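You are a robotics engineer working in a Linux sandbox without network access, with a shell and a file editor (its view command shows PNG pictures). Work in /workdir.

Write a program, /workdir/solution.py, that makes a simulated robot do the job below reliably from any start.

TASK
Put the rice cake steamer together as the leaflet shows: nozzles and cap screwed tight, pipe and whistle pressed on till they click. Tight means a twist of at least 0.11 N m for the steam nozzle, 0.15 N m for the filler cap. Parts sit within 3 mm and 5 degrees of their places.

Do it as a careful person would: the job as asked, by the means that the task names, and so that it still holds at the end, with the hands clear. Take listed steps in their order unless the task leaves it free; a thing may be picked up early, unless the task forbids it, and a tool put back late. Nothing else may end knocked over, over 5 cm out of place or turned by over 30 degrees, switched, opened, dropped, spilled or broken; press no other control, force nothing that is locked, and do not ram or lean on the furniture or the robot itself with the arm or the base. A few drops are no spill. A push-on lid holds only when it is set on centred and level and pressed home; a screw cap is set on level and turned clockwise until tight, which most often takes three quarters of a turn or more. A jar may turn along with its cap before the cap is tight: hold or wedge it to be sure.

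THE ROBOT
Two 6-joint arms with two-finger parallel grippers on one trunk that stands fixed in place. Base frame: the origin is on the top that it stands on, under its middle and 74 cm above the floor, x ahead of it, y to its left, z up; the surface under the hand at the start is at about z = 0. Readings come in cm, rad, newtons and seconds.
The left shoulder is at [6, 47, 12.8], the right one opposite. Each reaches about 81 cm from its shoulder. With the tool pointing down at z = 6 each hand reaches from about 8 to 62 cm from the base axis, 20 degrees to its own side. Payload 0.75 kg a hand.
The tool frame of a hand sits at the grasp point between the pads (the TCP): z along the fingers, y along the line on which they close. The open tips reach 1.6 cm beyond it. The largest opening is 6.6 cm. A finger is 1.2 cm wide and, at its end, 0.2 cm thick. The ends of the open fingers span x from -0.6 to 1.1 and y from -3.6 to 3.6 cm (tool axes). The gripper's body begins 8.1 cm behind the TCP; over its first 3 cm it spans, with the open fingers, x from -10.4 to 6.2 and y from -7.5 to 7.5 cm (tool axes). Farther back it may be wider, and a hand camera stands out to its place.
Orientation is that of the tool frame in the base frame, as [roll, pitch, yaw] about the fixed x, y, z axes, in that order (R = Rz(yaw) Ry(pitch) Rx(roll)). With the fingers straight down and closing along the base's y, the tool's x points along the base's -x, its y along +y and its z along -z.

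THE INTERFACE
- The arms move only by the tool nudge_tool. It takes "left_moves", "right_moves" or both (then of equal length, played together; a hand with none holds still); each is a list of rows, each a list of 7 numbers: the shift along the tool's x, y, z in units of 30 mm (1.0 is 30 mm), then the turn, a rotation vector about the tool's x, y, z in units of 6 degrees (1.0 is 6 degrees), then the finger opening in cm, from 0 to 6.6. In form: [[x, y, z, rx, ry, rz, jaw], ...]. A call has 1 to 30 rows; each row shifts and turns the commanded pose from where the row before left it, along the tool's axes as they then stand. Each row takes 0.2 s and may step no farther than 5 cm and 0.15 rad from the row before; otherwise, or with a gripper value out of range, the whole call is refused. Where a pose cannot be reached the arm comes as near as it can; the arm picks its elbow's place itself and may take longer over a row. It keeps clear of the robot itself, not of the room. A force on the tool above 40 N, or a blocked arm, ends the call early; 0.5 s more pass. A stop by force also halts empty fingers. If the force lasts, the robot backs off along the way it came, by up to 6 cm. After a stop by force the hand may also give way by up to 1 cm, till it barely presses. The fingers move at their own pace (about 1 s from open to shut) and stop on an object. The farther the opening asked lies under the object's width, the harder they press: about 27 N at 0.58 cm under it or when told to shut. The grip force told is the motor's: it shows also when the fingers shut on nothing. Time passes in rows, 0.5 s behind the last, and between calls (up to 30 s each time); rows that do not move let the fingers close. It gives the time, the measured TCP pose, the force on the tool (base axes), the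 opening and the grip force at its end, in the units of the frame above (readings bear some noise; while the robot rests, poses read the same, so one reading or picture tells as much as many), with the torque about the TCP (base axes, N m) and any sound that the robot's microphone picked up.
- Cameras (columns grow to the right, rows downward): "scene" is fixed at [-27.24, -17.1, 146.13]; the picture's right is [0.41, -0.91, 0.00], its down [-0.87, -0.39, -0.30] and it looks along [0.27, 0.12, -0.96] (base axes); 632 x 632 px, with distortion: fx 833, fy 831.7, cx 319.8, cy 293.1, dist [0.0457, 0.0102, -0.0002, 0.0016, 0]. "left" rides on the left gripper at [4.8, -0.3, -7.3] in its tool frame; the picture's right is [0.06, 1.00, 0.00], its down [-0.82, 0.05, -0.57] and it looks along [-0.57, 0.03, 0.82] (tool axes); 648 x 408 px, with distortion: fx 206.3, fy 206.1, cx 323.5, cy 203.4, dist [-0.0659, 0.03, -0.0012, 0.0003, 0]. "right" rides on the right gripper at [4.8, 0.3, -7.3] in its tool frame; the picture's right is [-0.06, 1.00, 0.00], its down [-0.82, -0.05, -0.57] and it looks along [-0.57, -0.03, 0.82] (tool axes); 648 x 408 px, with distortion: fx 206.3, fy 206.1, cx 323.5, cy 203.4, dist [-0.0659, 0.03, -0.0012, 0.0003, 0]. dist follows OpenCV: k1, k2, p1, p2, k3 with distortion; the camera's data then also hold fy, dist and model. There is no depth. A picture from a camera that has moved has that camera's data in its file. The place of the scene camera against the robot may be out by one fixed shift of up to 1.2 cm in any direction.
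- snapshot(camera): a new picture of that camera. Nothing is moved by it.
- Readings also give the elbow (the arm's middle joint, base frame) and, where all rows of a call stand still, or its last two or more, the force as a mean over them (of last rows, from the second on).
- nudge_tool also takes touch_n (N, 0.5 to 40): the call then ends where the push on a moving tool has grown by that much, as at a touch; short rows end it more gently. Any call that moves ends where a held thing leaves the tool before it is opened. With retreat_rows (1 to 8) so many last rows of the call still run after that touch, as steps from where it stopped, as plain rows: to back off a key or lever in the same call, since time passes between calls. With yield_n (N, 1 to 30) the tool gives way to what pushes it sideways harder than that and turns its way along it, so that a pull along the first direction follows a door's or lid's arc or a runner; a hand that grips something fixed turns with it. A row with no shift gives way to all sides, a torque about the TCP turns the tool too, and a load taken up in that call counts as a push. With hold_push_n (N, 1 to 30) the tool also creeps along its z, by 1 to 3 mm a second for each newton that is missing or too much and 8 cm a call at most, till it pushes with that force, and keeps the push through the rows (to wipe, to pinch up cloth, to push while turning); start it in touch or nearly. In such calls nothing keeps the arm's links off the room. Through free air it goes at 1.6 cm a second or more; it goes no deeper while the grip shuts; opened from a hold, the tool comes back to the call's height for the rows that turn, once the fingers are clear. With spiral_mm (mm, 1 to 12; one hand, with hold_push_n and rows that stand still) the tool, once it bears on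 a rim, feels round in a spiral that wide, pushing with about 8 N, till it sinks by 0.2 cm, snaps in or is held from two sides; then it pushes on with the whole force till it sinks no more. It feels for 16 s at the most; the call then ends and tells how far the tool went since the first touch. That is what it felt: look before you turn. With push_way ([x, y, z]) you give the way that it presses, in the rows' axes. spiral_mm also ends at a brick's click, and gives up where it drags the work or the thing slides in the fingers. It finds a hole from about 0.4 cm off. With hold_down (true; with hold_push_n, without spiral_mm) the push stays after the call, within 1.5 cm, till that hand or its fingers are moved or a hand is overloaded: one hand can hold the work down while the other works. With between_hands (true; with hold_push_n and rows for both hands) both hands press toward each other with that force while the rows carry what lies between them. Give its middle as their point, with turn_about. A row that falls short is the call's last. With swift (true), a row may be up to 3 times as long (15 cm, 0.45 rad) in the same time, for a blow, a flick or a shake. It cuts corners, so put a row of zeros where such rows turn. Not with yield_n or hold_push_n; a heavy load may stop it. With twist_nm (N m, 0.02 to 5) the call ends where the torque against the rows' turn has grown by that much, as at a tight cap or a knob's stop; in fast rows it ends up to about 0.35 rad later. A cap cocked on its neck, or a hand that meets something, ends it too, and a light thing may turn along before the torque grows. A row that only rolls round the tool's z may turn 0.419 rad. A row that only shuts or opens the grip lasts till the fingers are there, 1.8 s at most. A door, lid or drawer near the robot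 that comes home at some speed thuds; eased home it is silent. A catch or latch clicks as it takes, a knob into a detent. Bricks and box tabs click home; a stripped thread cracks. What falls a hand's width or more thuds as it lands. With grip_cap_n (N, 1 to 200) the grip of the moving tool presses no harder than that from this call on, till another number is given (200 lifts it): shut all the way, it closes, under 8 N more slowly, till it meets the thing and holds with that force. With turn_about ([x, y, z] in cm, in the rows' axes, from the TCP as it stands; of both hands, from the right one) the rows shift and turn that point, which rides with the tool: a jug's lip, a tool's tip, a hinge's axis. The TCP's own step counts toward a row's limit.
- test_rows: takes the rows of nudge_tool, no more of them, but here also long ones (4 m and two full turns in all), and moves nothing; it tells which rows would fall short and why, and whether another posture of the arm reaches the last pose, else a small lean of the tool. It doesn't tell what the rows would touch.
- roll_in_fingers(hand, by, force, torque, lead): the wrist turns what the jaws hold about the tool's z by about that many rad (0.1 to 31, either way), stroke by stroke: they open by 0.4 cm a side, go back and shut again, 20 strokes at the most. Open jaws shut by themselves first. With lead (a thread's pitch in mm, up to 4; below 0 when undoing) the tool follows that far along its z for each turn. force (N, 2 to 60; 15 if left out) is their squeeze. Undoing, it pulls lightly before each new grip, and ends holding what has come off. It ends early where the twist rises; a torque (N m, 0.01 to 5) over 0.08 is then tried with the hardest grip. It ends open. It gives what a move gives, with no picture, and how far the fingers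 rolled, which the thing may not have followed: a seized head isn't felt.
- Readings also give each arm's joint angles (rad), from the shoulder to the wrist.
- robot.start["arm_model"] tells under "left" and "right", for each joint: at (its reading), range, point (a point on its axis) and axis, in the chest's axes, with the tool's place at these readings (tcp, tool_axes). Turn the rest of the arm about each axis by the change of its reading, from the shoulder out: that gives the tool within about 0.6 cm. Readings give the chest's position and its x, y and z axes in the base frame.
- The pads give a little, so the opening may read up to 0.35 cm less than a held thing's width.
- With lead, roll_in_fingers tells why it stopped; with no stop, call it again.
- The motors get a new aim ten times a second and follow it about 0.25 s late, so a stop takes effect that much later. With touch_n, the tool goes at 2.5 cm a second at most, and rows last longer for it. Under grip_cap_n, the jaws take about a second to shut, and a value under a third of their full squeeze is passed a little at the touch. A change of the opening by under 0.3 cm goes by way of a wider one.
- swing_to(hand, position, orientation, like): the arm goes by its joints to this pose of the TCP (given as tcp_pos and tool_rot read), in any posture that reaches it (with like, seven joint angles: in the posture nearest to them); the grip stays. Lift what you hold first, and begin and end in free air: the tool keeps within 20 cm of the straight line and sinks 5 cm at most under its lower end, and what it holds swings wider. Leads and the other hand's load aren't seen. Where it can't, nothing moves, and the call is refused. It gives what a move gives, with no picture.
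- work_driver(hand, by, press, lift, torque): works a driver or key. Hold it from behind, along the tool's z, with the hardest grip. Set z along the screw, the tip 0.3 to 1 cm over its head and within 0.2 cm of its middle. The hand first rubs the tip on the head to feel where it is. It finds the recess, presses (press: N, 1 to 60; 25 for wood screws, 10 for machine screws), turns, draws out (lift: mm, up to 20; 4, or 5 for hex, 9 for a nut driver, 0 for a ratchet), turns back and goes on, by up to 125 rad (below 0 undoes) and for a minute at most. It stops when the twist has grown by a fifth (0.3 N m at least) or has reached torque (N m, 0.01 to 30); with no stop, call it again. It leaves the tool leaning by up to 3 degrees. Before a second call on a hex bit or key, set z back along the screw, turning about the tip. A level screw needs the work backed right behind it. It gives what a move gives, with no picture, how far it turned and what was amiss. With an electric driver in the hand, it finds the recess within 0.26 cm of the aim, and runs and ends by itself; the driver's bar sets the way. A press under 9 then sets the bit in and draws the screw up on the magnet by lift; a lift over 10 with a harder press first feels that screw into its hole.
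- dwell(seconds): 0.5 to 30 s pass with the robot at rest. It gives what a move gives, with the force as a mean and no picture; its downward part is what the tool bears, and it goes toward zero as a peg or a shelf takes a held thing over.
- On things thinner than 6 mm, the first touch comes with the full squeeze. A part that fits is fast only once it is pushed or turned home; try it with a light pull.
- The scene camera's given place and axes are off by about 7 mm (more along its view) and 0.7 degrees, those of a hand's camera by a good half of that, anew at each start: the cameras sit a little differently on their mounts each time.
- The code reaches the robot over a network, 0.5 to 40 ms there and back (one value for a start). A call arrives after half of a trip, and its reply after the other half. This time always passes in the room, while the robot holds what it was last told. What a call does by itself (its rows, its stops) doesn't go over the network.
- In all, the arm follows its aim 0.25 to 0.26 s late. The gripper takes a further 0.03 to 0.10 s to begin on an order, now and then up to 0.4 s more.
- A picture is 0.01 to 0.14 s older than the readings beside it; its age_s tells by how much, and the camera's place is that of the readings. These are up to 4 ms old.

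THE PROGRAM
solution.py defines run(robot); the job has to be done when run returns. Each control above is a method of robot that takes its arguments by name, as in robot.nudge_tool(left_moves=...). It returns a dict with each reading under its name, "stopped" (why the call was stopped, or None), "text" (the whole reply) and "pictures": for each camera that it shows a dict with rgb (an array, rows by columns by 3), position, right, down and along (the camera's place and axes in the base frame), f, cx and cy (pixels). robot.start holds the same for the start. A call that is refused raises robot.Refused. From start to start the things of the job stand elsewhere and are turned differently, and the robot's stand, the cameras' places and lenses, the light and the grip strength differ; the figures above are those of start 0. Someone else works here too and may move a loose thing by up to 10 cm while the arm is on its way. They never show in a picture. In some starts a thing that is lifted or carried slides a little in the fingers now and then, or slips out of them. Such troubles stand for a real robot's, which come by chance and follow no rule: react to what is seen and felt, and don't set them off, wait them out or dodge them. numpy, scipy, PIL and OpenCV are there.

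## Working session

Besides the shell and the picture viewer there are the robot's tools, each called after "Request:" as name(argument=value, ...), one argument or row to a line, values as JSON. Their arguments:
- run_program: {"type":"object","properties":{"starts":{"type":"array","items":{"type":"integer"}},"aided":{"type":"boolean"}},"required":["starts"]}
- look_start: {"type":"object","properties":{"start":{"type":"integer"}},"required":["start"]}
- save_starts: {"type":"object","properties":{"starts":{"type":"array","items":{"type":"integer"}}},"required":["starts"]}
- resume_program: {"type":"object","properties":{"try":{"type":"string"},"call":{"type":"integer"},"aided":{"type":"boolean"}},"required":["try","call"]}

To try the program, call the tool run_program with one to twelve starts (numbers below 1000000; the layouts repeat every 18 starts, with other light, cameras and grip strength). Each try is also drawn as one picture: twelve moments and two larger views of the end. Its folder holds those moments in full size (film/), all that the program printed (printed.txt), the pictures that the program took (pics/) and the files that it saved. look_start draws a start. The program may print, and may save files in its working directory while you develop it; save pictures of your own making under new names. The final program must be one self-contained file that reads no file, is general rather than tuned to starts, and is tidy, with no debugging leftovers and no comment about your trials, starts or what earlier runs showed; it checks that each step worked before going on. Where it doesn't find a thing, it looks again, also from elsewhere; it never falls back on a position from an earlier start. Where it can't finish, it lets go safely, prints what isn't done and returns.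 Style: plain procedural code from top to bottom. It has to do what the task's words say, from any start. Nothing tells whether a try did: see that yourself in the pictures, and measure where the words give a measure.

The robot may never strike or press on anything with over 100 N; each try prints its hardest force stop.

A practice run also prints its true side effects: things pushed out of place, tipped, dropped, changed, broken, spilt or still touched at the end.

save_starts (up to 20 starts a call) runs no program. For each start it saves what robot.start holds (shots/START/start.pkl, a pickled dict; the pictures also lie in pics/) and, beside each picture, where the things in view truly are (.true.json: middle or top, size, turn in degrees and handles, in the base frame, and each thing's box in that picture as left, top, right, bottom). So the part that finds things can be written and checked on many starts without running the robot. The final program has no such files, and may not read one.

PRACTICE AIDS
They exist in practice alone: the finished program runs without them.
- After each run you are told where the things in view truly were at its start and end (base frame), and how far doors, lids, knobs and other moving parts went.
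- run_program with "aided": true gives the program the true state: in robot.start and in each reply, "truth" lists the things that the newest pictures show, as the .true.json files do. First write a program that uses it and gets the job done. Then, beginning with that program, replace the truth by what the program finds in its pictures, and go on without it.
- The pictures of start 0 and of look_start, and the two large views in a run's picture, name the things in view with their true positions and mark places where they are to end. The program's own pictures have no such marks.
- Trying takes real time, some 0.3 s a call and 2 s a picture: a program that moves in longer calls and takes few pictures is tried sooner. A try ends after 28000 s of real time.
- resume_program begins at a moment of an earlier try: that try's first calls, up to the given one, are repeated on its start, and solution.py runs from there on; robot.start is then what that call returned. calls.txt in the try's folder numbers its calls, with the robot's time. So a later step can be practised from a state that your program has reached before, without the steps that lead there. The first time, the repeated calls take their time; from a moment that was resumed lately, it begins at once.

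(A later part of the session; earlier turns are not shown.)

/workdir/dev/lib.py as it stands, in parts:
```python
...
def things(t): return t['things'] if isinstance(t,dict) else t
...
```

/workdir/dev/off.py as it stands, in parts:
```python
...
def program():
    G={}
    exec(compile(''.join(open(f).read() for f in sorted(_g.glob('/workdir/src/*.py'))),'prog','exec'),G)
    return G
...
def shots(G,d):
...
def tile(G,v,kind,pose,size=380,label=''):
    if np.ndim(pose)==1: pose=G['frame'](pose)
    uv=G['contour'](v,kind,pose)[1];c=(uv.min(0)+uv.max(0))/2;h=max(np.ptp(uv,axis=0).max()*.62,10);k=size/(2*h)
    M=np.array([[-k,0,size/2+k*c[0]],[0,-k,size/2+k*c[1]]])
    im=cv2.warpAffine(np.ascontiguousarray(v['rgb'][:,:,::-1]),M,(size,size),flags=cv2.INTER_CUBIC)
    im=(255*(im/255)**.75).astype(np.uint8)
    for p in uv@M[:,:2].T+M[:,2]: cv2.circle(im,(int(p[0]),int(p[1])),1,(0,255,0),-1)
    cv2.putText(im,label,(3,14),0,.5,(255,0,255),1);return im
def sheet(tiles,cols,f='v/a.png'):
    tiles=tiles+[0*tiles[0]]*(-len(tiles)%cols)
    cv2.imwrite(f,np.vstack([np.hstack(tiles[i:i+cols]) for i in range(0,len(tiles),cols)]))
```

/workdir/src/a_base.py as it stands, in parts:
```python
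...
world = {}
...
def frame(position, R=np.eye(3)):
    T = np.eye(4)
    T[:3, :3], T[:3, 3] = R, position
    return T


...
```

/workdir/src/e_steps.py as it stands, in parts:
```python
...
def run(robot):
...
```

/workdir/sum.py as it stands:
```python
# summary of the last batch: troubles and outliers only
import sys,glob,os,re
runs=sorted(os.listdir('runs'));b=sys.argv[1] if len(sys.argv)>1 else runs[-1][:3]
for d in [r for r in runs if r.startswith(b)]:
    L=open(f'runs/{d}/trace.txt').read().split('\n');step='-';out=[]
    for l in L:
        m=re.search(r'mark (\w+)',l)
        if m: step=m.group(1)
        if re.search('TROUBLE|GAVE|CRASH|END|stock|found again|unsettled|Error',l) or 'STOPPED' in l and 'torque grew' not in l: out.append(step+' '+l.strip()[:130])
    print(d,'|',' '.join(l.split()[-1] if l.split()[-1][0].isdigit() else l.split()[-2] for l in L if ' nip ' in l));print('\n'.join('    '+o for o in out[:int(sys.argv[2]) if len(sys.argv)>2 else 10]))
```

Request:
run_program(
  starts=[0,1,2,3,4,5],
  aided=true,
)

```text
start 0: the program ran to its end; ended at 210 s after 164 calls; force stops 0; side effects: putu boiler is still touched; putu seal is still touched; picture: runs/024_start0/film.png
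truly, at the start (base frame, cm): boiler middle [18.2, -1.2, 5.1], turned -88.0 degrees; bamboo mould middle [25.2, 30.8, 4.3], turned 83.0 degrees; mould lid middle [24.2, 22.9, 2.4], turned 83.0 degrees; bamboo mould middle [17.9, 31.7, 4.3], turned 83.0 degrees; mould lid middle [16.9, 23.8, 2.4], turned 83.0 degrees; bamboo mould middle [10.5, 32.6, 4.3], turned 83.0 degrees; mould lid middle [9.5, 24.7, 2.4], turned 83.0 degrees; bamboo mould middle [3.2, 33.5, 4.3], turned 83.0 degrees; mould lid middle [2.2, 25.6, 2.4], turned 83.0 degrees; sealing ring middle [4.8, -33.0, 1.9], turned 86.0 degrees; steam nozzle middle [27.5, -26.6, 2.1], turned 86.0 degrees; steam nozzle middle [20.2, -26.1, 2.1], turned 86.0 degrees; steam nozzle middle [12.8, -25.6, 2.1], turned 86.0 degrees; steam nozzle middle [5.4, -25.0, 2.1], turned 86.0 degrees; filler cap middle [12.2, -33.5, 1.8], turned 86.0 degrees; whistle pipe middle [27.0, -34.6, 4.1], turned 86.0 degrees
truly, at the end (base frame, cm): boiler middle [18.2, -1.4, 5.1], turned -88.0 degrees; bamboo mould middle [25.2, 30.8, 4.3], turned 83.0 degrees; mould lid middle [24.2, 22.9, 2.4], turned 83.0 degrees; bamboo mould middle [17.9, 31.7, 4.3], turned 83.0 degrees; mould lid middle [16.9, 23.8, 2.4], turned 83.0 degrees; bamboo mould middle [10.5, 32.6, 4.3], turned 83.0 degrees; mould lid middle [9.5, 24.7, 2.4], turned 83.0 degrees; bamboo mould middle [3.2, 33.5, 4.3], turned 83.0 degrees; mould lid middle [2.2, 25.6, 2.4], turned 83.0 degrees; sealing ring middle [21.8, -1.1, 9.3], turned -107.0 degrees; steam nozzle middle [27.5, -26.6, 2.1], turned 86.0 degrees; steam nozzle middle [20.2, -26.1, 2.1], turned 86.0 degrees; steam nozzle middle [12.8, -25.6, 2.1], turned 86.0 degrees; steam nozzle middle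 [5.4, -25.0, 2.1], turned 86.0 degrees; filler cap middle [12.2, -33.5, 1.8], turned 86.0 degrees; whistle pipe middle [27.0, -34.6, 4.1], turned 86.0 degrees
Trouble: the ring did not go home
Trouble: the ring did not go home
Trouble: the ring did not go home
Trouble: the ring did not go home
Trouble: the ring did not go home
Trouble: the ring did not go home
Trouble: the ring did not go home
Trouble: the ring did not go home
Stopped: the ring could not be put on. Not done: ring, cap, nozzle, nozzle, nozzle, nozzle, pipe, whistle, mould, mould, mould, mould, lid, lid, lid, lid.
The hand could not be withdrawn: the ring did not go home

start 1: the program ran to its end; ended at 308 s after 228 calls; force stops 0; side effects: none; picture: runs/024_start1/film.png
truly, at the start (base frame, cm): boiler middle [18.5, 2.5, 5.1], turned -94.0 degrees; bamboo mould middle [26.9, 36.5, 4.3], turned 93.0 degrees; mould lid middle [27.3, 28.5, 2.4], turned 93.0 degrees; bamboo mould middle [19.5, 36.1, 4.3], turned 93.0 degrees; mould lid middle [19.9, 28.1, 2.4], turned 93.0 degrees; bamboo mould middle [12.1, 35.6, 4.3], turned 93.0 degrees; mould lid middle [12.6, 27.7, 2.4], turned 93.0 degrees; bamboo mould middle [5.6, 33.2, 4.3], turned 76.0 degrees; mould lid middle [5.2, 27.2, 2.4], turned 93.0 degrees; sealing ring middle [6.0, -29.6, 1.9], turned 94.0 degrees; steam nozzle middle [27.6, -20.1, 2.1], turned 94.0 degrees; steam nozzle middle [20.2, -20.6, 2.1], turned 94.0 degrees; steam nozzle middle [12.8, -21.1, 2.1], turned 94.0 degrees; steam nozzle middle [5.4, -21.6, 2.1], turned 94.0 degrees; filler cap middle [13.4, -29.1, 1.8], turned 94.0 degrees; whistle pipe middle [28.1, -28.1, 4.1], turned 94.0 degrees
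truly, at the end (base frame, cm): boiler middle [18.5, 2.5, 5.1], turned -94.0 degrees; bamboo mould middle [26.9, 36.5, 4.3], turned 93.0 degrees; mould lid middle [27.3, 28.5, 2.4], turned 93.0 degrees; bamboo mould middle [19.5, 36.1, 4.3], turned 93.0 degrees; mould lid middle [19.9, 28.1, 2.4], turned 93.0 degrees; bamboo mould middle [12.1, 35.6, 4.3], turned 93.0 degrees; mould lid middle [12.6, 27.7, 2.4], turned 93.0 degrees; bamboo mould middle [5.6, 33.2, 4.3], turned 76.0 degrees; mould lid middle [5.2, 27.2, 2.4], turned 93.0 degrees; sealing ring middle [6.0, -29.6, 1.9], turned 94.0 degrees; steam nozzle middle [27.6, -20.1, 2.1], turned 94.0 degrees; steam nozzle middle [20.2, -20.6, 2.1], turned 94.0 degrees; steam nozzle middle [12.8, -21.1, 2.1], turned 94.0 degrees; steam nozzle middle [5.4, -21.6, 2.1], turned 94.0 degrees; filler cap middle [13.4, -29.1, 1.8], turned 94.0 degrees; whistle pipe middle [28.1, -28.1, 4.1], turned 94.0 degrees
Trouble: the ring is not where it was
Trouble: the ring is not where it was
Trouble: the ring is not where it was
Trouble: the ring is not where it was
Trouble: the ring is not where it was
Trouble: the ring is not where it was
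Trouble: the ring is not where it was
Trouble: the ring is not where it was
Stopped: the ring could not be put on. Not done: ring, cap, nozzle, nozzle, nozzle, nozzle, pipe, whistle, mould, mould, mould, mould, lid, lid, lid, lid.

start 2: the program ran to its end; ended at 210 s after 168 calls; force stops 0; side effects: putu boiler is still touched; putu seal is still touched; picture: runs/024_start2/film.png
truly, at the start (base frame, cm): boiler middle [17.7, 2.1, 5.1], turned -90.0 degrees; bamboo mould middle [27.6, 33.4, 4.3], turned 85.0 degrees; mould lid middle [26.9, 25.4, 2.4], turned 85.0 degrees; bamboo mould middle [20.3, 34.1, 4.3], turned 85.0 degrees; mould lid middle [19.5, 26.1, 2.4], turned 85.0 degrees; bamboo mould middle [12.9, 34.8, 4.3], turned 85.0 degrees; mould lid middle [12.2, 26.8, 2.4], turned 85.0 degrees; bamboo mould middle [6.8, 33.2, 4.3], turned 78.0 degrees; mould lid middle [4.8, 27.5, 2.4], turned 85.0 degrees; sealing ring middle [3.7, -28.5, 1.9], turned 90.0 degrees; steam nozzle middle [25.9, -20.5, 2.1], turned 90.0 degrees; steam nozzle middle [18.5, -20.5, 2.1], turned 90.0 degrees; steam nozzle middle [11.1, -20.5, 2.1], turned 90.0 degrees; steam nozzle middle [3.7, -20.5, 2.1], turned 90.0 degrees; filler cap middle [11.1, -28.5, 1.8], turned 90.0 degrees; whistle pipe middle [25.9, -28.5, 4.1], turned 90.0 degrees
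truly, at the end (base frame, cm): boiler middle [17.7, 2.1, 5.1], turned -90.0 degrees; bamboo mould middle [27.6, 33.4, 4.3], turned 85.0 degrees; mould lid middle [26.9, 25.4, 2.4], turned 85.0 degrees; bamboo mould middle [20.3, 34.1, 4.3], turned 85.0 degrees; mould lid middle [19.5, 26.1, 2.4], turned 85.0 degrees; bamboo mould middle [12.9, 34.8, 4.3], turned 85.0 degrees; mould lid middle [12.2, 26.8, 2.4], turned 85.0 degrees; bamboo mould middle [6.8, 33.2, 4.3], turned 78.0 degrees; mould lid middle [4.8, 27.5, 2.4], turned 85.0 degrees; sealing ring middle [21.1, 2.2, 9.2], turned -67.0 degrees; steam nozzle middle [25.9, -20.5, 2.1], turned 90.0 degrees; steam nozzle middle [18.5, -20.5, 2.1], turned 90.0 degrees; steam nozzle middle [11.1, -20.5, 2.1], turned 90.0 degrees; steam nozzle middle [3.7, -20.5, 2.1], turned 90.0 degrees; filler cap middle [11.1, -28.5, 1.8], turned 90.0 degrees; whistle pipe middle [25.9, -28.5, 4.1], turned 90.0 degrees
Trouble: the ring did not go home
Trouble: the ring did not go home
Trouble: the ring did not go home
Trouble: the ring did not go home
Trouble: the ring did not go home
Trouble: the ring did not go home
Trouble: the ring did not go home
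Trouble: the ring did not go home
Stopped: the ring could not be put on. Not done: ring, cap, nozzle, nozzle, nozzle, nozzle, pipe, whistle, mould, mould, mould, mould, lid, lid, lid, lid.
The hand could not be withdrawn: the ring did not go home

start 3: the program ran to its end; ended at 236 s after 180 calls; force stops 0; side effects: none; picture: runs/024_start3/film.png
truly, at the start (base frame, cm): boiler middle [16.7, 2.5, 5.1], turned -84.0 degrees; bamboo mould middle [26.2, 34.8, 4.3], turned 89.0 degrees; mould lid middle [26.1, 26.8, 2.4], turned 89.0 degrees; bamboo mould middle [18.8, 34.9, 4.3], turned 89.0 degrees; mould lid middle [18.7, 26.9, 2.4], turned 89.0 degrees; bamboo mould middle [11.4, 35.0, 4.3], turned 89.0 degrees; mould lid middle [11.3, 27.0, 2.4], turned 89.0 degrees; bamboo mould middle [4.8, 33.0, 4.3], turned 73.0 degrees; mould lid middle [3.9, 27.2, 2.4], turned 89.0 degrees; sealing ring middle [3.7, -28.5, 1.9], turned 90.0 degrees; steam nozzle middle [25.9, -20.5, 2.1], turned 90.0 degrees; steam nozzle middle [18.5, -20.5, 2.1], turned 90.0 degrees; steam nozzle middle [11.1, -20.5, 2.1], turned 90.0 degrees; steam nozzle middle [3.7, -20.5, 2.1], turned 90.0 degrees; filler cap middle [11.1, -28.5, 1.8], turned 90.0 degrees; whistle pipe middle [25.9, -28.5, 4.1], turned 90.0 degrees
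truly, at the end (base frame, cm): boiler middle [16.7, 2.5, 5.1], turned -84.0 degrees; bamboo mould middle [26.2, 34.8, 4.3], turned 89.0 degrees; mould lid middle [26.1, 26.8, 2.4], turned 89.0 degrees; bamboo mould middle [18.8, 34.9, 4.3], turned 89.0 degrees; mould lid middle [18.7, 26.9, 2.4], turned 89.0 degrees; bamboo mould middle [11.4, 35.0, 4.3], turned 89.0 degrees; mould lid middle [11.3, 27.0, 2.4], turned 89.0 degrees; bamboo mould middle [4.8, 33.0, 4.3], turned 73.0 degrees; mould lid middle [3.9, 27.2, 2.4], turned 89.0 degrees; sealing ring middle [20.1, 3.0, 8.7], turned -57.0 degrees; steam nozzle middle [25.9, -20.5, 2.1], turned 90.0 degrees; steam nozzle middle [18.5, -20.5, 2.1], turned 90.0 degrees; steam nozzle middle [11.1, -20.5, 2.1], turned 90.0 degrees; steam nozzle middle [3.7, -20.5, 2.1], turned 90.0 degrees; filler cap middle [11.1, -28.5, 1.8], turned 90.0 degrees; whistle pipe middle [25.9, -28.5, 4.1], turned 90.0 degrees
Trouble: the ring did not go home
Trouble: the ring did not go home
Trouble: the ring did not go home
Trouble: the ring did not go home
Trouble: the ring did not go home
Trouble: the ring did not go home
Trouble: the ring did not go home
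Trouble: the ring did not go home
Stopped: the ring could not be put on. Not done: ring, cap, nozzle, nozzle, nozzle, nozzle, pipe, whistle, mould, mould, mould, mould, lid, lid, lid, lid.

start 4: the program ran to its end; ended at 333 s after 251 calls; force stops 0; side effects: putu seal is still touched; picture: runs/024_start4/film.png
truly, at the start (base frame, cm): boiler middle [15.0, 3.3, 5.1], turned -85.0 degrees; bamboo mould middle [28.7, 35.9, 4.3], turned 91.0 degrees; mould lid middle [28.8, 27.9, 2.4], turned 91.0 degrees; bamboo mould middle [21.3, 35.9, 4.3], turned 91.0 degrees; mould lid middle [21.4, 27.9, 2.4], turned 91.0 degrees; bamboo mould middle [13.9, 35.8, 4.3], turned 91.0 degrees; mould lid middle [14.0, 27.8, 2.4], turned 91.0 degrees; bamboo mould middle [8.3, 33.6, 4.3], turned 87.0 degrees; mould lid middle [6.6, 27.7, 2.4], turned 91.0 degrees; sealing ring middle [6.6, -30.6, 1.9], turned 98.0 degrees; steam nozzle middle [27.5, -19.6, 2.1], turned 98.0 degrees; steam nozzle middle [20.2, -20.6, 2.1], turned 98.0 degrees; steam nozzle middle [12.8, -21.7, 2.1], turned 98.0 degrees; steam nozzle middle [5.5, -22.7, 2.1], turned 98.0 degrees; filler cap middle [14.0, -29.6, 1.8], turned 98.0 degrees; whistle pipe middle [28.6, -27.5, 4.1], turned 98.0 degrees
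truly, at the end (base frame, cm): boiler middle [15.0, 3.3, 5.1], turned -85.0 degrees; bamboo mould middle [28.7, 35.9, 4.3], turned 91.0 degrees; mould lid middle [28.8, 27.9, 2.4], turned 91.0 degrees; bamboo mould middle [21.3, 35.9, 4.3], turned 91.0 degrees; mould lid middle [21.4, 27.9, 2.4], turned 91.0 degrees; bamboo mould middle [13.9, 35.8, 4.3], turned 91.0 degrees; mould lid middle [14.0, 27.8, 2.4], turned 91.0 degrees; bamboo mould middle [8.3, 33.6, 4.3], turned 87.0 degrees; mould lid middle [6.6, 27.7, 2.4], turned 91.0 degrees; sealing ring middle [18.5, 3.8, 9.2], turned -142.0 degrees; steam nozzle middle [27.5, -19.6, 2.1], turned 98.0 degrees; steam nozzle middle [20.2, -20.6, 2.1], turned 98.0 degrees; steam nozzle middle [12.8, -21.7, 2.1], turned 98.0 degrees; steam nozzle middle [5.5, -22.7, 2.1], turned 98.0 degrees; filler cap middle [14.0, -29.6, 1.8], turned 98.0 degrees; whistle pipe middle [28.6, -27.5, 4.1], turned 98.0 degrees
Trouble: the ring is not where it was
Trouble: the ring is not where it was
Trouble: the ring is not where it was
Trouble: the ring is not where it was
Trouble: the ring is not where it was
Trouble: the ring is not where it was
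Trouble: the ring is not where it was
Trouble: the ring did not go home
Stopped: the ring could not be put on. Not done: ring, cap, nozzle, nozzle, nozzle, nozzle, pipe, whistle, mould, mould, mould, mould, lid, lid, lid, lid.
The hand could not be withdrawn: the ring did not go home

start 5: the program ran to its end; ended at 1259 s after 2114 calls; force stops 0; side effects: none; picture: runs/024_start5/film.png
truly, at the start (base frame, cm): boiler middle [16.5, 2.5, 5.1], turned -82.0 degrees; bamboo mould middle [28.8, 34.4, 4.3], turned 92.0 degrees; mould lid middle [29.0, 26.4, 2.4], turned 92.0 degrees; bamboo mould middle [21.4, 34.2, 4.3], turned 92.0 degrees; mould lid middle [21.6, 26.2, 2.4], turned 92.0 degrees; bamboo mould middle [14.0, 33.9, 4.3], turned 92.0 degrees; mould lid middle [14.2, 25.9, 2.4], turned 92.0 degrees; bamboo mould middle [6.6, 33.7, 4.3], turned 92.0 degrees; mould lid middle [6.8, 25.7, 2.4], turned 92.0 degrees; sealing ring middle [3.7, -28.5, 1.9], turned 90.0 degrees; steam nozzle middle [25.9, -20.5, 2.1], turned 90.0 degrees; steam nozzle middle [18.5, -20.5, 2.1], turned 90.0 degrees; steam nozzle middle [11.1, -20.5, 2.1], turned 90.0 degrees; steam nozzle middle [3.7, -20.5, 2.1], turned 90.0 degrees; filler cap middle [11.1, -28.5, 1.8], turned 90.0 degrees; whistle pipe middle [25.9, -28.5, 4.1], turned 90.0 degrees
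truly, at the end (base frame, cm): boiler middle [15.5, 2.3, 5.1], turned -87.0 degrees; bamboo mould middle [12.7, -7.7, 13.1], turned 62.0 degrees; mould lid middle [29.0, 26.4, 2.4], turned 92.0 degrees; bamboo mould middle [12.3, -1.3, 13.1], turned 102.0 degrees; mould lid middle [21.6, 26.2, 2.4], turned 92.0 degrees; bamboo mould middle [11.9, 5.4, 13.1], turned 111.0 degrees; mould lid middle [14.2, 25.9, 2.4], turned 92.0 degrees; bamboo mould middle [6.6, 33.7, 4.3], turned 92.0 degrees; mould lid middle [6.8, 25.7, 2.4], turned 92.0 degrees; sealing ring middle [19.0, 9.2, 8.6], turned -63.0 degrees; steam nozzle middle [11.5, 12.0, 9.7], turned -134.0 degrees; steam nozzle middle [11.9, 5.4, 9.7], turned 107.0 degrees; steam nozzle middle [12.3, -1.2, 9.7], turned 88.0 degrees; steam nozzle middle [12.7, -7.8, 9.7], turned 50.0 degrees; filler cap middle [19.1, 9.2, 9.9], turned 152.0 degrees; whistle pipe middle [19.9, -4.0, 11.7], turned 32.0 degrees
Trouble: the nozzle is not where it was
Trouble: the nozzle is not where it was
Trouble: no mould was found within reach
Trouble: no mould was found within reach
Trouble: no mould was found within reach
Trouble: no mould was found within reach
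Trouble: no mould was found within reach
Trouble: no mould was found within reach
Trouble: no mould was found within reach
Trouble: no mould was found within reach
Stopped: the mould could not be put on. Not done: mould, lid, lid, lid, lid.
```

```bash
cd /workdir; python3 sum.py
```

```text
024_start0 | 
    s0 71 TROUBLE the ring did not go home
    s0 81 TROUBLE the ring did not go home
    s0 93 TROUBLE the ring did not go home
    s0 104 TROUBLE the ring did not go home
    s0 115 TROUBLE the ring did not go home
    s0 127 TROUBLE the ring did not go home
    s0 138 TROUBLE the ring did not go home
    s0 150 TROUBLE the ring did not go home
    s0 150 GAVE UP the ring could not be put on
    s0 164 END real 339 cpu 24
024_start1 | 
    - 65 stock: missing {'mould': 1} found [('mould', array([11.7, 35.4,  0.8]), np.float64(0.99))]
    s0 71 TROUBLE the ring is not where it was
    s0 93 TROUBLE the ring is not where it was
    s0 115 TROUBLE the ring is not where it was
    s0 137 TROUBLE the ring is not where it was
    s0 159 TROUBLE the ring is not where it was
    s0 181 TROUBLE the ring is not where it was
    s0 203 TROUBLE the ring is not where it was
    s0 225 TROUBLE the ring is not where it was
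    s0 225 GAVE UP the ring could not be put on
024_start2 | 
    s0 71 TROUBLE the ring did not go home
    s0 84 TROUBLE the ring did not go home
    s0 96 TROUBLE the ring did not go home
    s0 106 TROUBLE the ring did not go home
    s0 117 TROUBLE the ring did not go home
    s0 130 TROUBLE the ring did not go home
    s0 144 TROUBLE the ring did not go home
    s0 156 TROUBLE the ring did not go home
    s0 156 GAVE UP the ring could not be put on
    s0 168 END real 361 cpu 24
024_start3 | 
    - 65 stock: missing {'mould': 1} found [('mould', array([11.8, 35.2,  0.8]), np.float64(0.89))]
    s0 89 TROUBLE the ring did not go home
    s0 99 TROUBLE the ring did not go home
    s0 110 TROUBLE the ring did not go home
    s0 120 TROUBLE the ring did not go home
    s0 132 TROUBLE the ring did not go home
    s0 143 TROUBLE the ring did not go home
    s0 153 TROUBLE the ring did not go home
    s0 165 TROUBLE the ring did not go home
    s0 165 GAVE UP the ring could not be put on
024_start4 | 
    - 65 stock: missing {'mould': 2} found [('mould', array([ 9.2, 33.4,  0.8]), np.float64(1.31)), ('mould', array([14.9, 35.5,  0.8]),
    s0 71 TROUBLE the ring is not where it was
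    s0 93 TROUBLE the ring is not where it was
    s0 115 TROUBLE the ring is not where it was
    s0 137 TROUBLE the ring is not where it was
    s0 159 TROUBLE the ring is not where it was
    s0 182 TROUBLE the ring is not where it was
    s0 204 TROUBLE the ring is not where it was
    s0 241 TROUBLE the ring did not go home
    s0 241 GAVE UP the ring could not be put on
024_start5 | 0.33 0.2 0.29 0.39 0.29 0.1 0.11 0.25
    - 65 stock: missing {'mould': 1} found [('mould', array([15. , 34.5,  0.8]), np.float64(0.98))]
    s2 182 TROUBLE the nozzle is not where it was
    s2 199 stock: missing {'nozzle': 1} found [('nozzle', array([ 24.4, -23.4,   0.8]), np.float64(1.57))]
    s2 204 TROUBLE the nozzle is not where it was
    s5 528   unsettled [ 0.12 -0.23 -0.05] 0.20485347883029753
    s11 830 TROUBLE no mould was found within reach
    s11 1013 TROUBLE no mould was found within reach
    s11 1196 TROUBLE no mould was found within reach
    s11 1379 TROUBLE no mould was found within reach
    s11 1562 TROUBLE no mould was found within reach
```

```bash
cd /workdir
for s in 0 3; do grep -A14 'pick ring' runs/024_start$s/trace.txt | head -15 | cut -c1-120; grep lowered runs/024_start$s/trace.txt | cut -c15-40 | tr '\n' ' '; echo; done; for s in 1 4; do grep -A3 'pick ring' runs/024_start$s/trace.txt | head -4 | cut -c1-120; done; grep -A14 'pick ring' runs/024_start5/trace.txt | grep -E 'pick|lowered'
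cat > t32.py <<'EOF'
from dev.off import *
G=program();globals().update({k:v for k,v in G.items() if k[0]!='_'})
T=[]
for d,ns in (('024_start0',range(60,82)),('024_start3',range(84,90)),('024_start1',range(66,72)),('024_start4',range(66,72))):
    for n,arm,v in shots(G,d):
        if n in ns:
            t=[t for t in world['parts'] if t['kind']=='ring'][0]
            pose=v['tool']@t['grip'] if arm['held'] else frame(t['foot'])
            tr=[(x['centre'],x['tilt']) for x in things(v['truth']) if 'ring' in x['name']]
            T.append(tile(G,v,'ring',pose,300,label='%s %d %s'%(d[-1],n,tr[0] if tr else '')))
sheet(T,5)
EOF
python3 t32.py
```

```text
  53 pick ring [  5.7 -32.4   1.6] right yaw -110 lean 15
  55   seen (array([0.01, 0.05]), array([0.82, 1.  , 0.97]))
  57   seen (array([ 0.03, -0.  ]), array([0.78, 1.  , 0.92]))
  61   grip [-0.08  0.1   0.05] [0.3 0. ] q 0.72 w 3.58
  64   grip [-0.    0.    0.04] [ 0.1 -0.2] q 0.67 w 3.58
  64   boiler ['0.01+0.04j', '*-0.01+0.00j']
  69   grip [-0.   -0.01 -0.  ] [-0.1  0.1] q 0.74 w 3.59
  71   grip [-0.22  0.02  0.07] [-16.6  -4.8] q 0.38 w 3.61
  71   lowered [0.02 0.39 0.98] 
  71 TROUBLE the ring did not go home
  74   yaw 80 room 0.9
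  76   grip [ 0.16 -0.02  0.04] [-5.1  1.9] q 0.65 w 3.61
  76   boiler ['0.03+0.01j', '*0.03+0.00j']
  79   grip [ 0.05  0.01 -0.08] [-0.3  0.3] q 0.70 w 3.61
  81   grip [ 0.04 -0.01 -0.04] [-0.5  0.1] q 0.50 w 3.61
 [0.02 0.39 0.98]   [0.06 0.08 0.51]   [0.04 0.01 0.57]   [-0.06  0.07  0.58]   [-0.01  0.1   0.59]   [0.   0.01 0.65]   [-0.01  0.14  0.68]   [-0.01  0.03  0.64]   [0.04 0.14 0.62]  
  69 pick ring [  5.  -28.4   1.6] right yaw -130 lean 15
  73   seen (array([0.  , 0.03]), array([0.75, 1.  , 0.96]))
  75   seen (array([-0.  , -0.02]), array([0.79, 1.  , 0.92]))
  80   grip [-0.01 -0.05  0.01] [-0.8 -1.4] q 0.73 w 3.64
  83   grip [0.02 0.   0.01] [ 0.3 -0.5] q 0.62 w 3.64
  83   boiler ['-0.04+0.07j', '*-0.01+0.02j']
  87   grip [ 0.01 -0.   -0.02] [-0.2 -0.1] q 0.69 w 3.64
  89   grip [-0.   -0.02 -0.03] [1.1 0.5] q 0.45 w 3.64
  89   lowered [0.06 0.07 0.46] 
  89 TROUBLE the ring did not go home
  94   grip [0.   0.02 0.03] [-0.5 -0.4] q 0.61 w 3.64
  94   boiler ['-0.03+0.02j', '*-0.00+0.01j']
  97   grip [ 0.  0. -0.] [-0.3 -0.1] q 0.66 w 3.64
  99   grip [-0.01 -0.02 -0.02] [0.7 0.7] q 0.44 w 3.64
  99   lowered [0.02 0.07 0.43] 
 [0.06 0.07 0.46]   [0.02 0.07 0.43]   [0.01 0.07 0.48]   [0.05 0.09 0.45]   [0.06 0.08 0.46]   [0.01 0.1  0.44]   [0.03 0.02 0.42]   [0.06 0.08 0.45]   [0.02 0.09 0.41]  
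  66 pick ring [  5.  -29.8   1.6] right yaw -50 lean 15
  69   seen (array([ 0.02, -0.06]), array([0.72, 1.  , 0.87]))
  71   seen None
  71 TROUBLE the ring is not where it was
  66 pick ring [  6.8 -30.8   1.6] right yaw -40 lean 25
  69   seen (array([-0.01,  0.03]), array([0.76, 1.  , 0.87]))
  71   seen None
  71 TROUBLE the ring is not where it was
  69 pick ring [  6.1 -28.2   1.6] right yaw -130 lean 15
  88   lowered [-0.04  0.08  0.4 ] 
  93 pick cap [ 13.5 -28.    0.8] right yaw -10 lean 25
```

View /workdir/v/a.png

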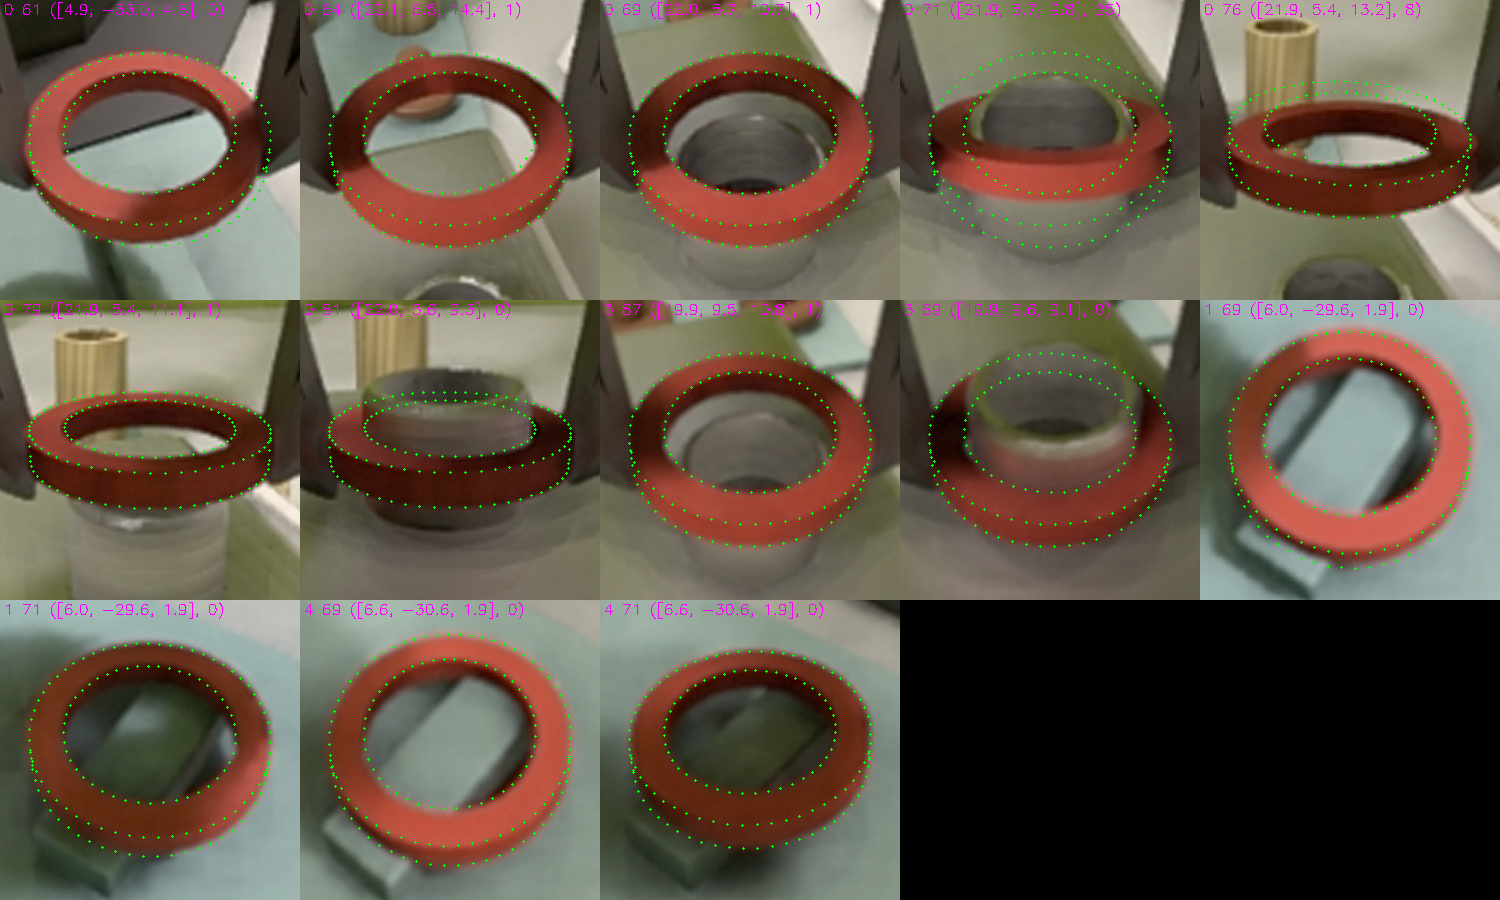

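```bash
cd /workdir; ls; wc -l src/*.py
```

```text
build.py
dev
mont.py
pics
runs
shots
solution.py
src
src_v1
start0
sum.py
t1.py
t10.py
t11.py
t12.py
t13.py
t14.py
t15.py
t16.py
t2.py
t20.py
t21.py
t22.py
t23.py
t3.py
t30.py
t31.py
t32.py
t4.py
t5.py
t6.py
t7.py
t8.py
t9.py
tr.sh
tt.py
v
  188 src/a_base.py
  191 src/b_vision.py
  110 src/c_calib.py
  194 src/d_motion.py
  480 src/e_steps.py
 1163 total
```

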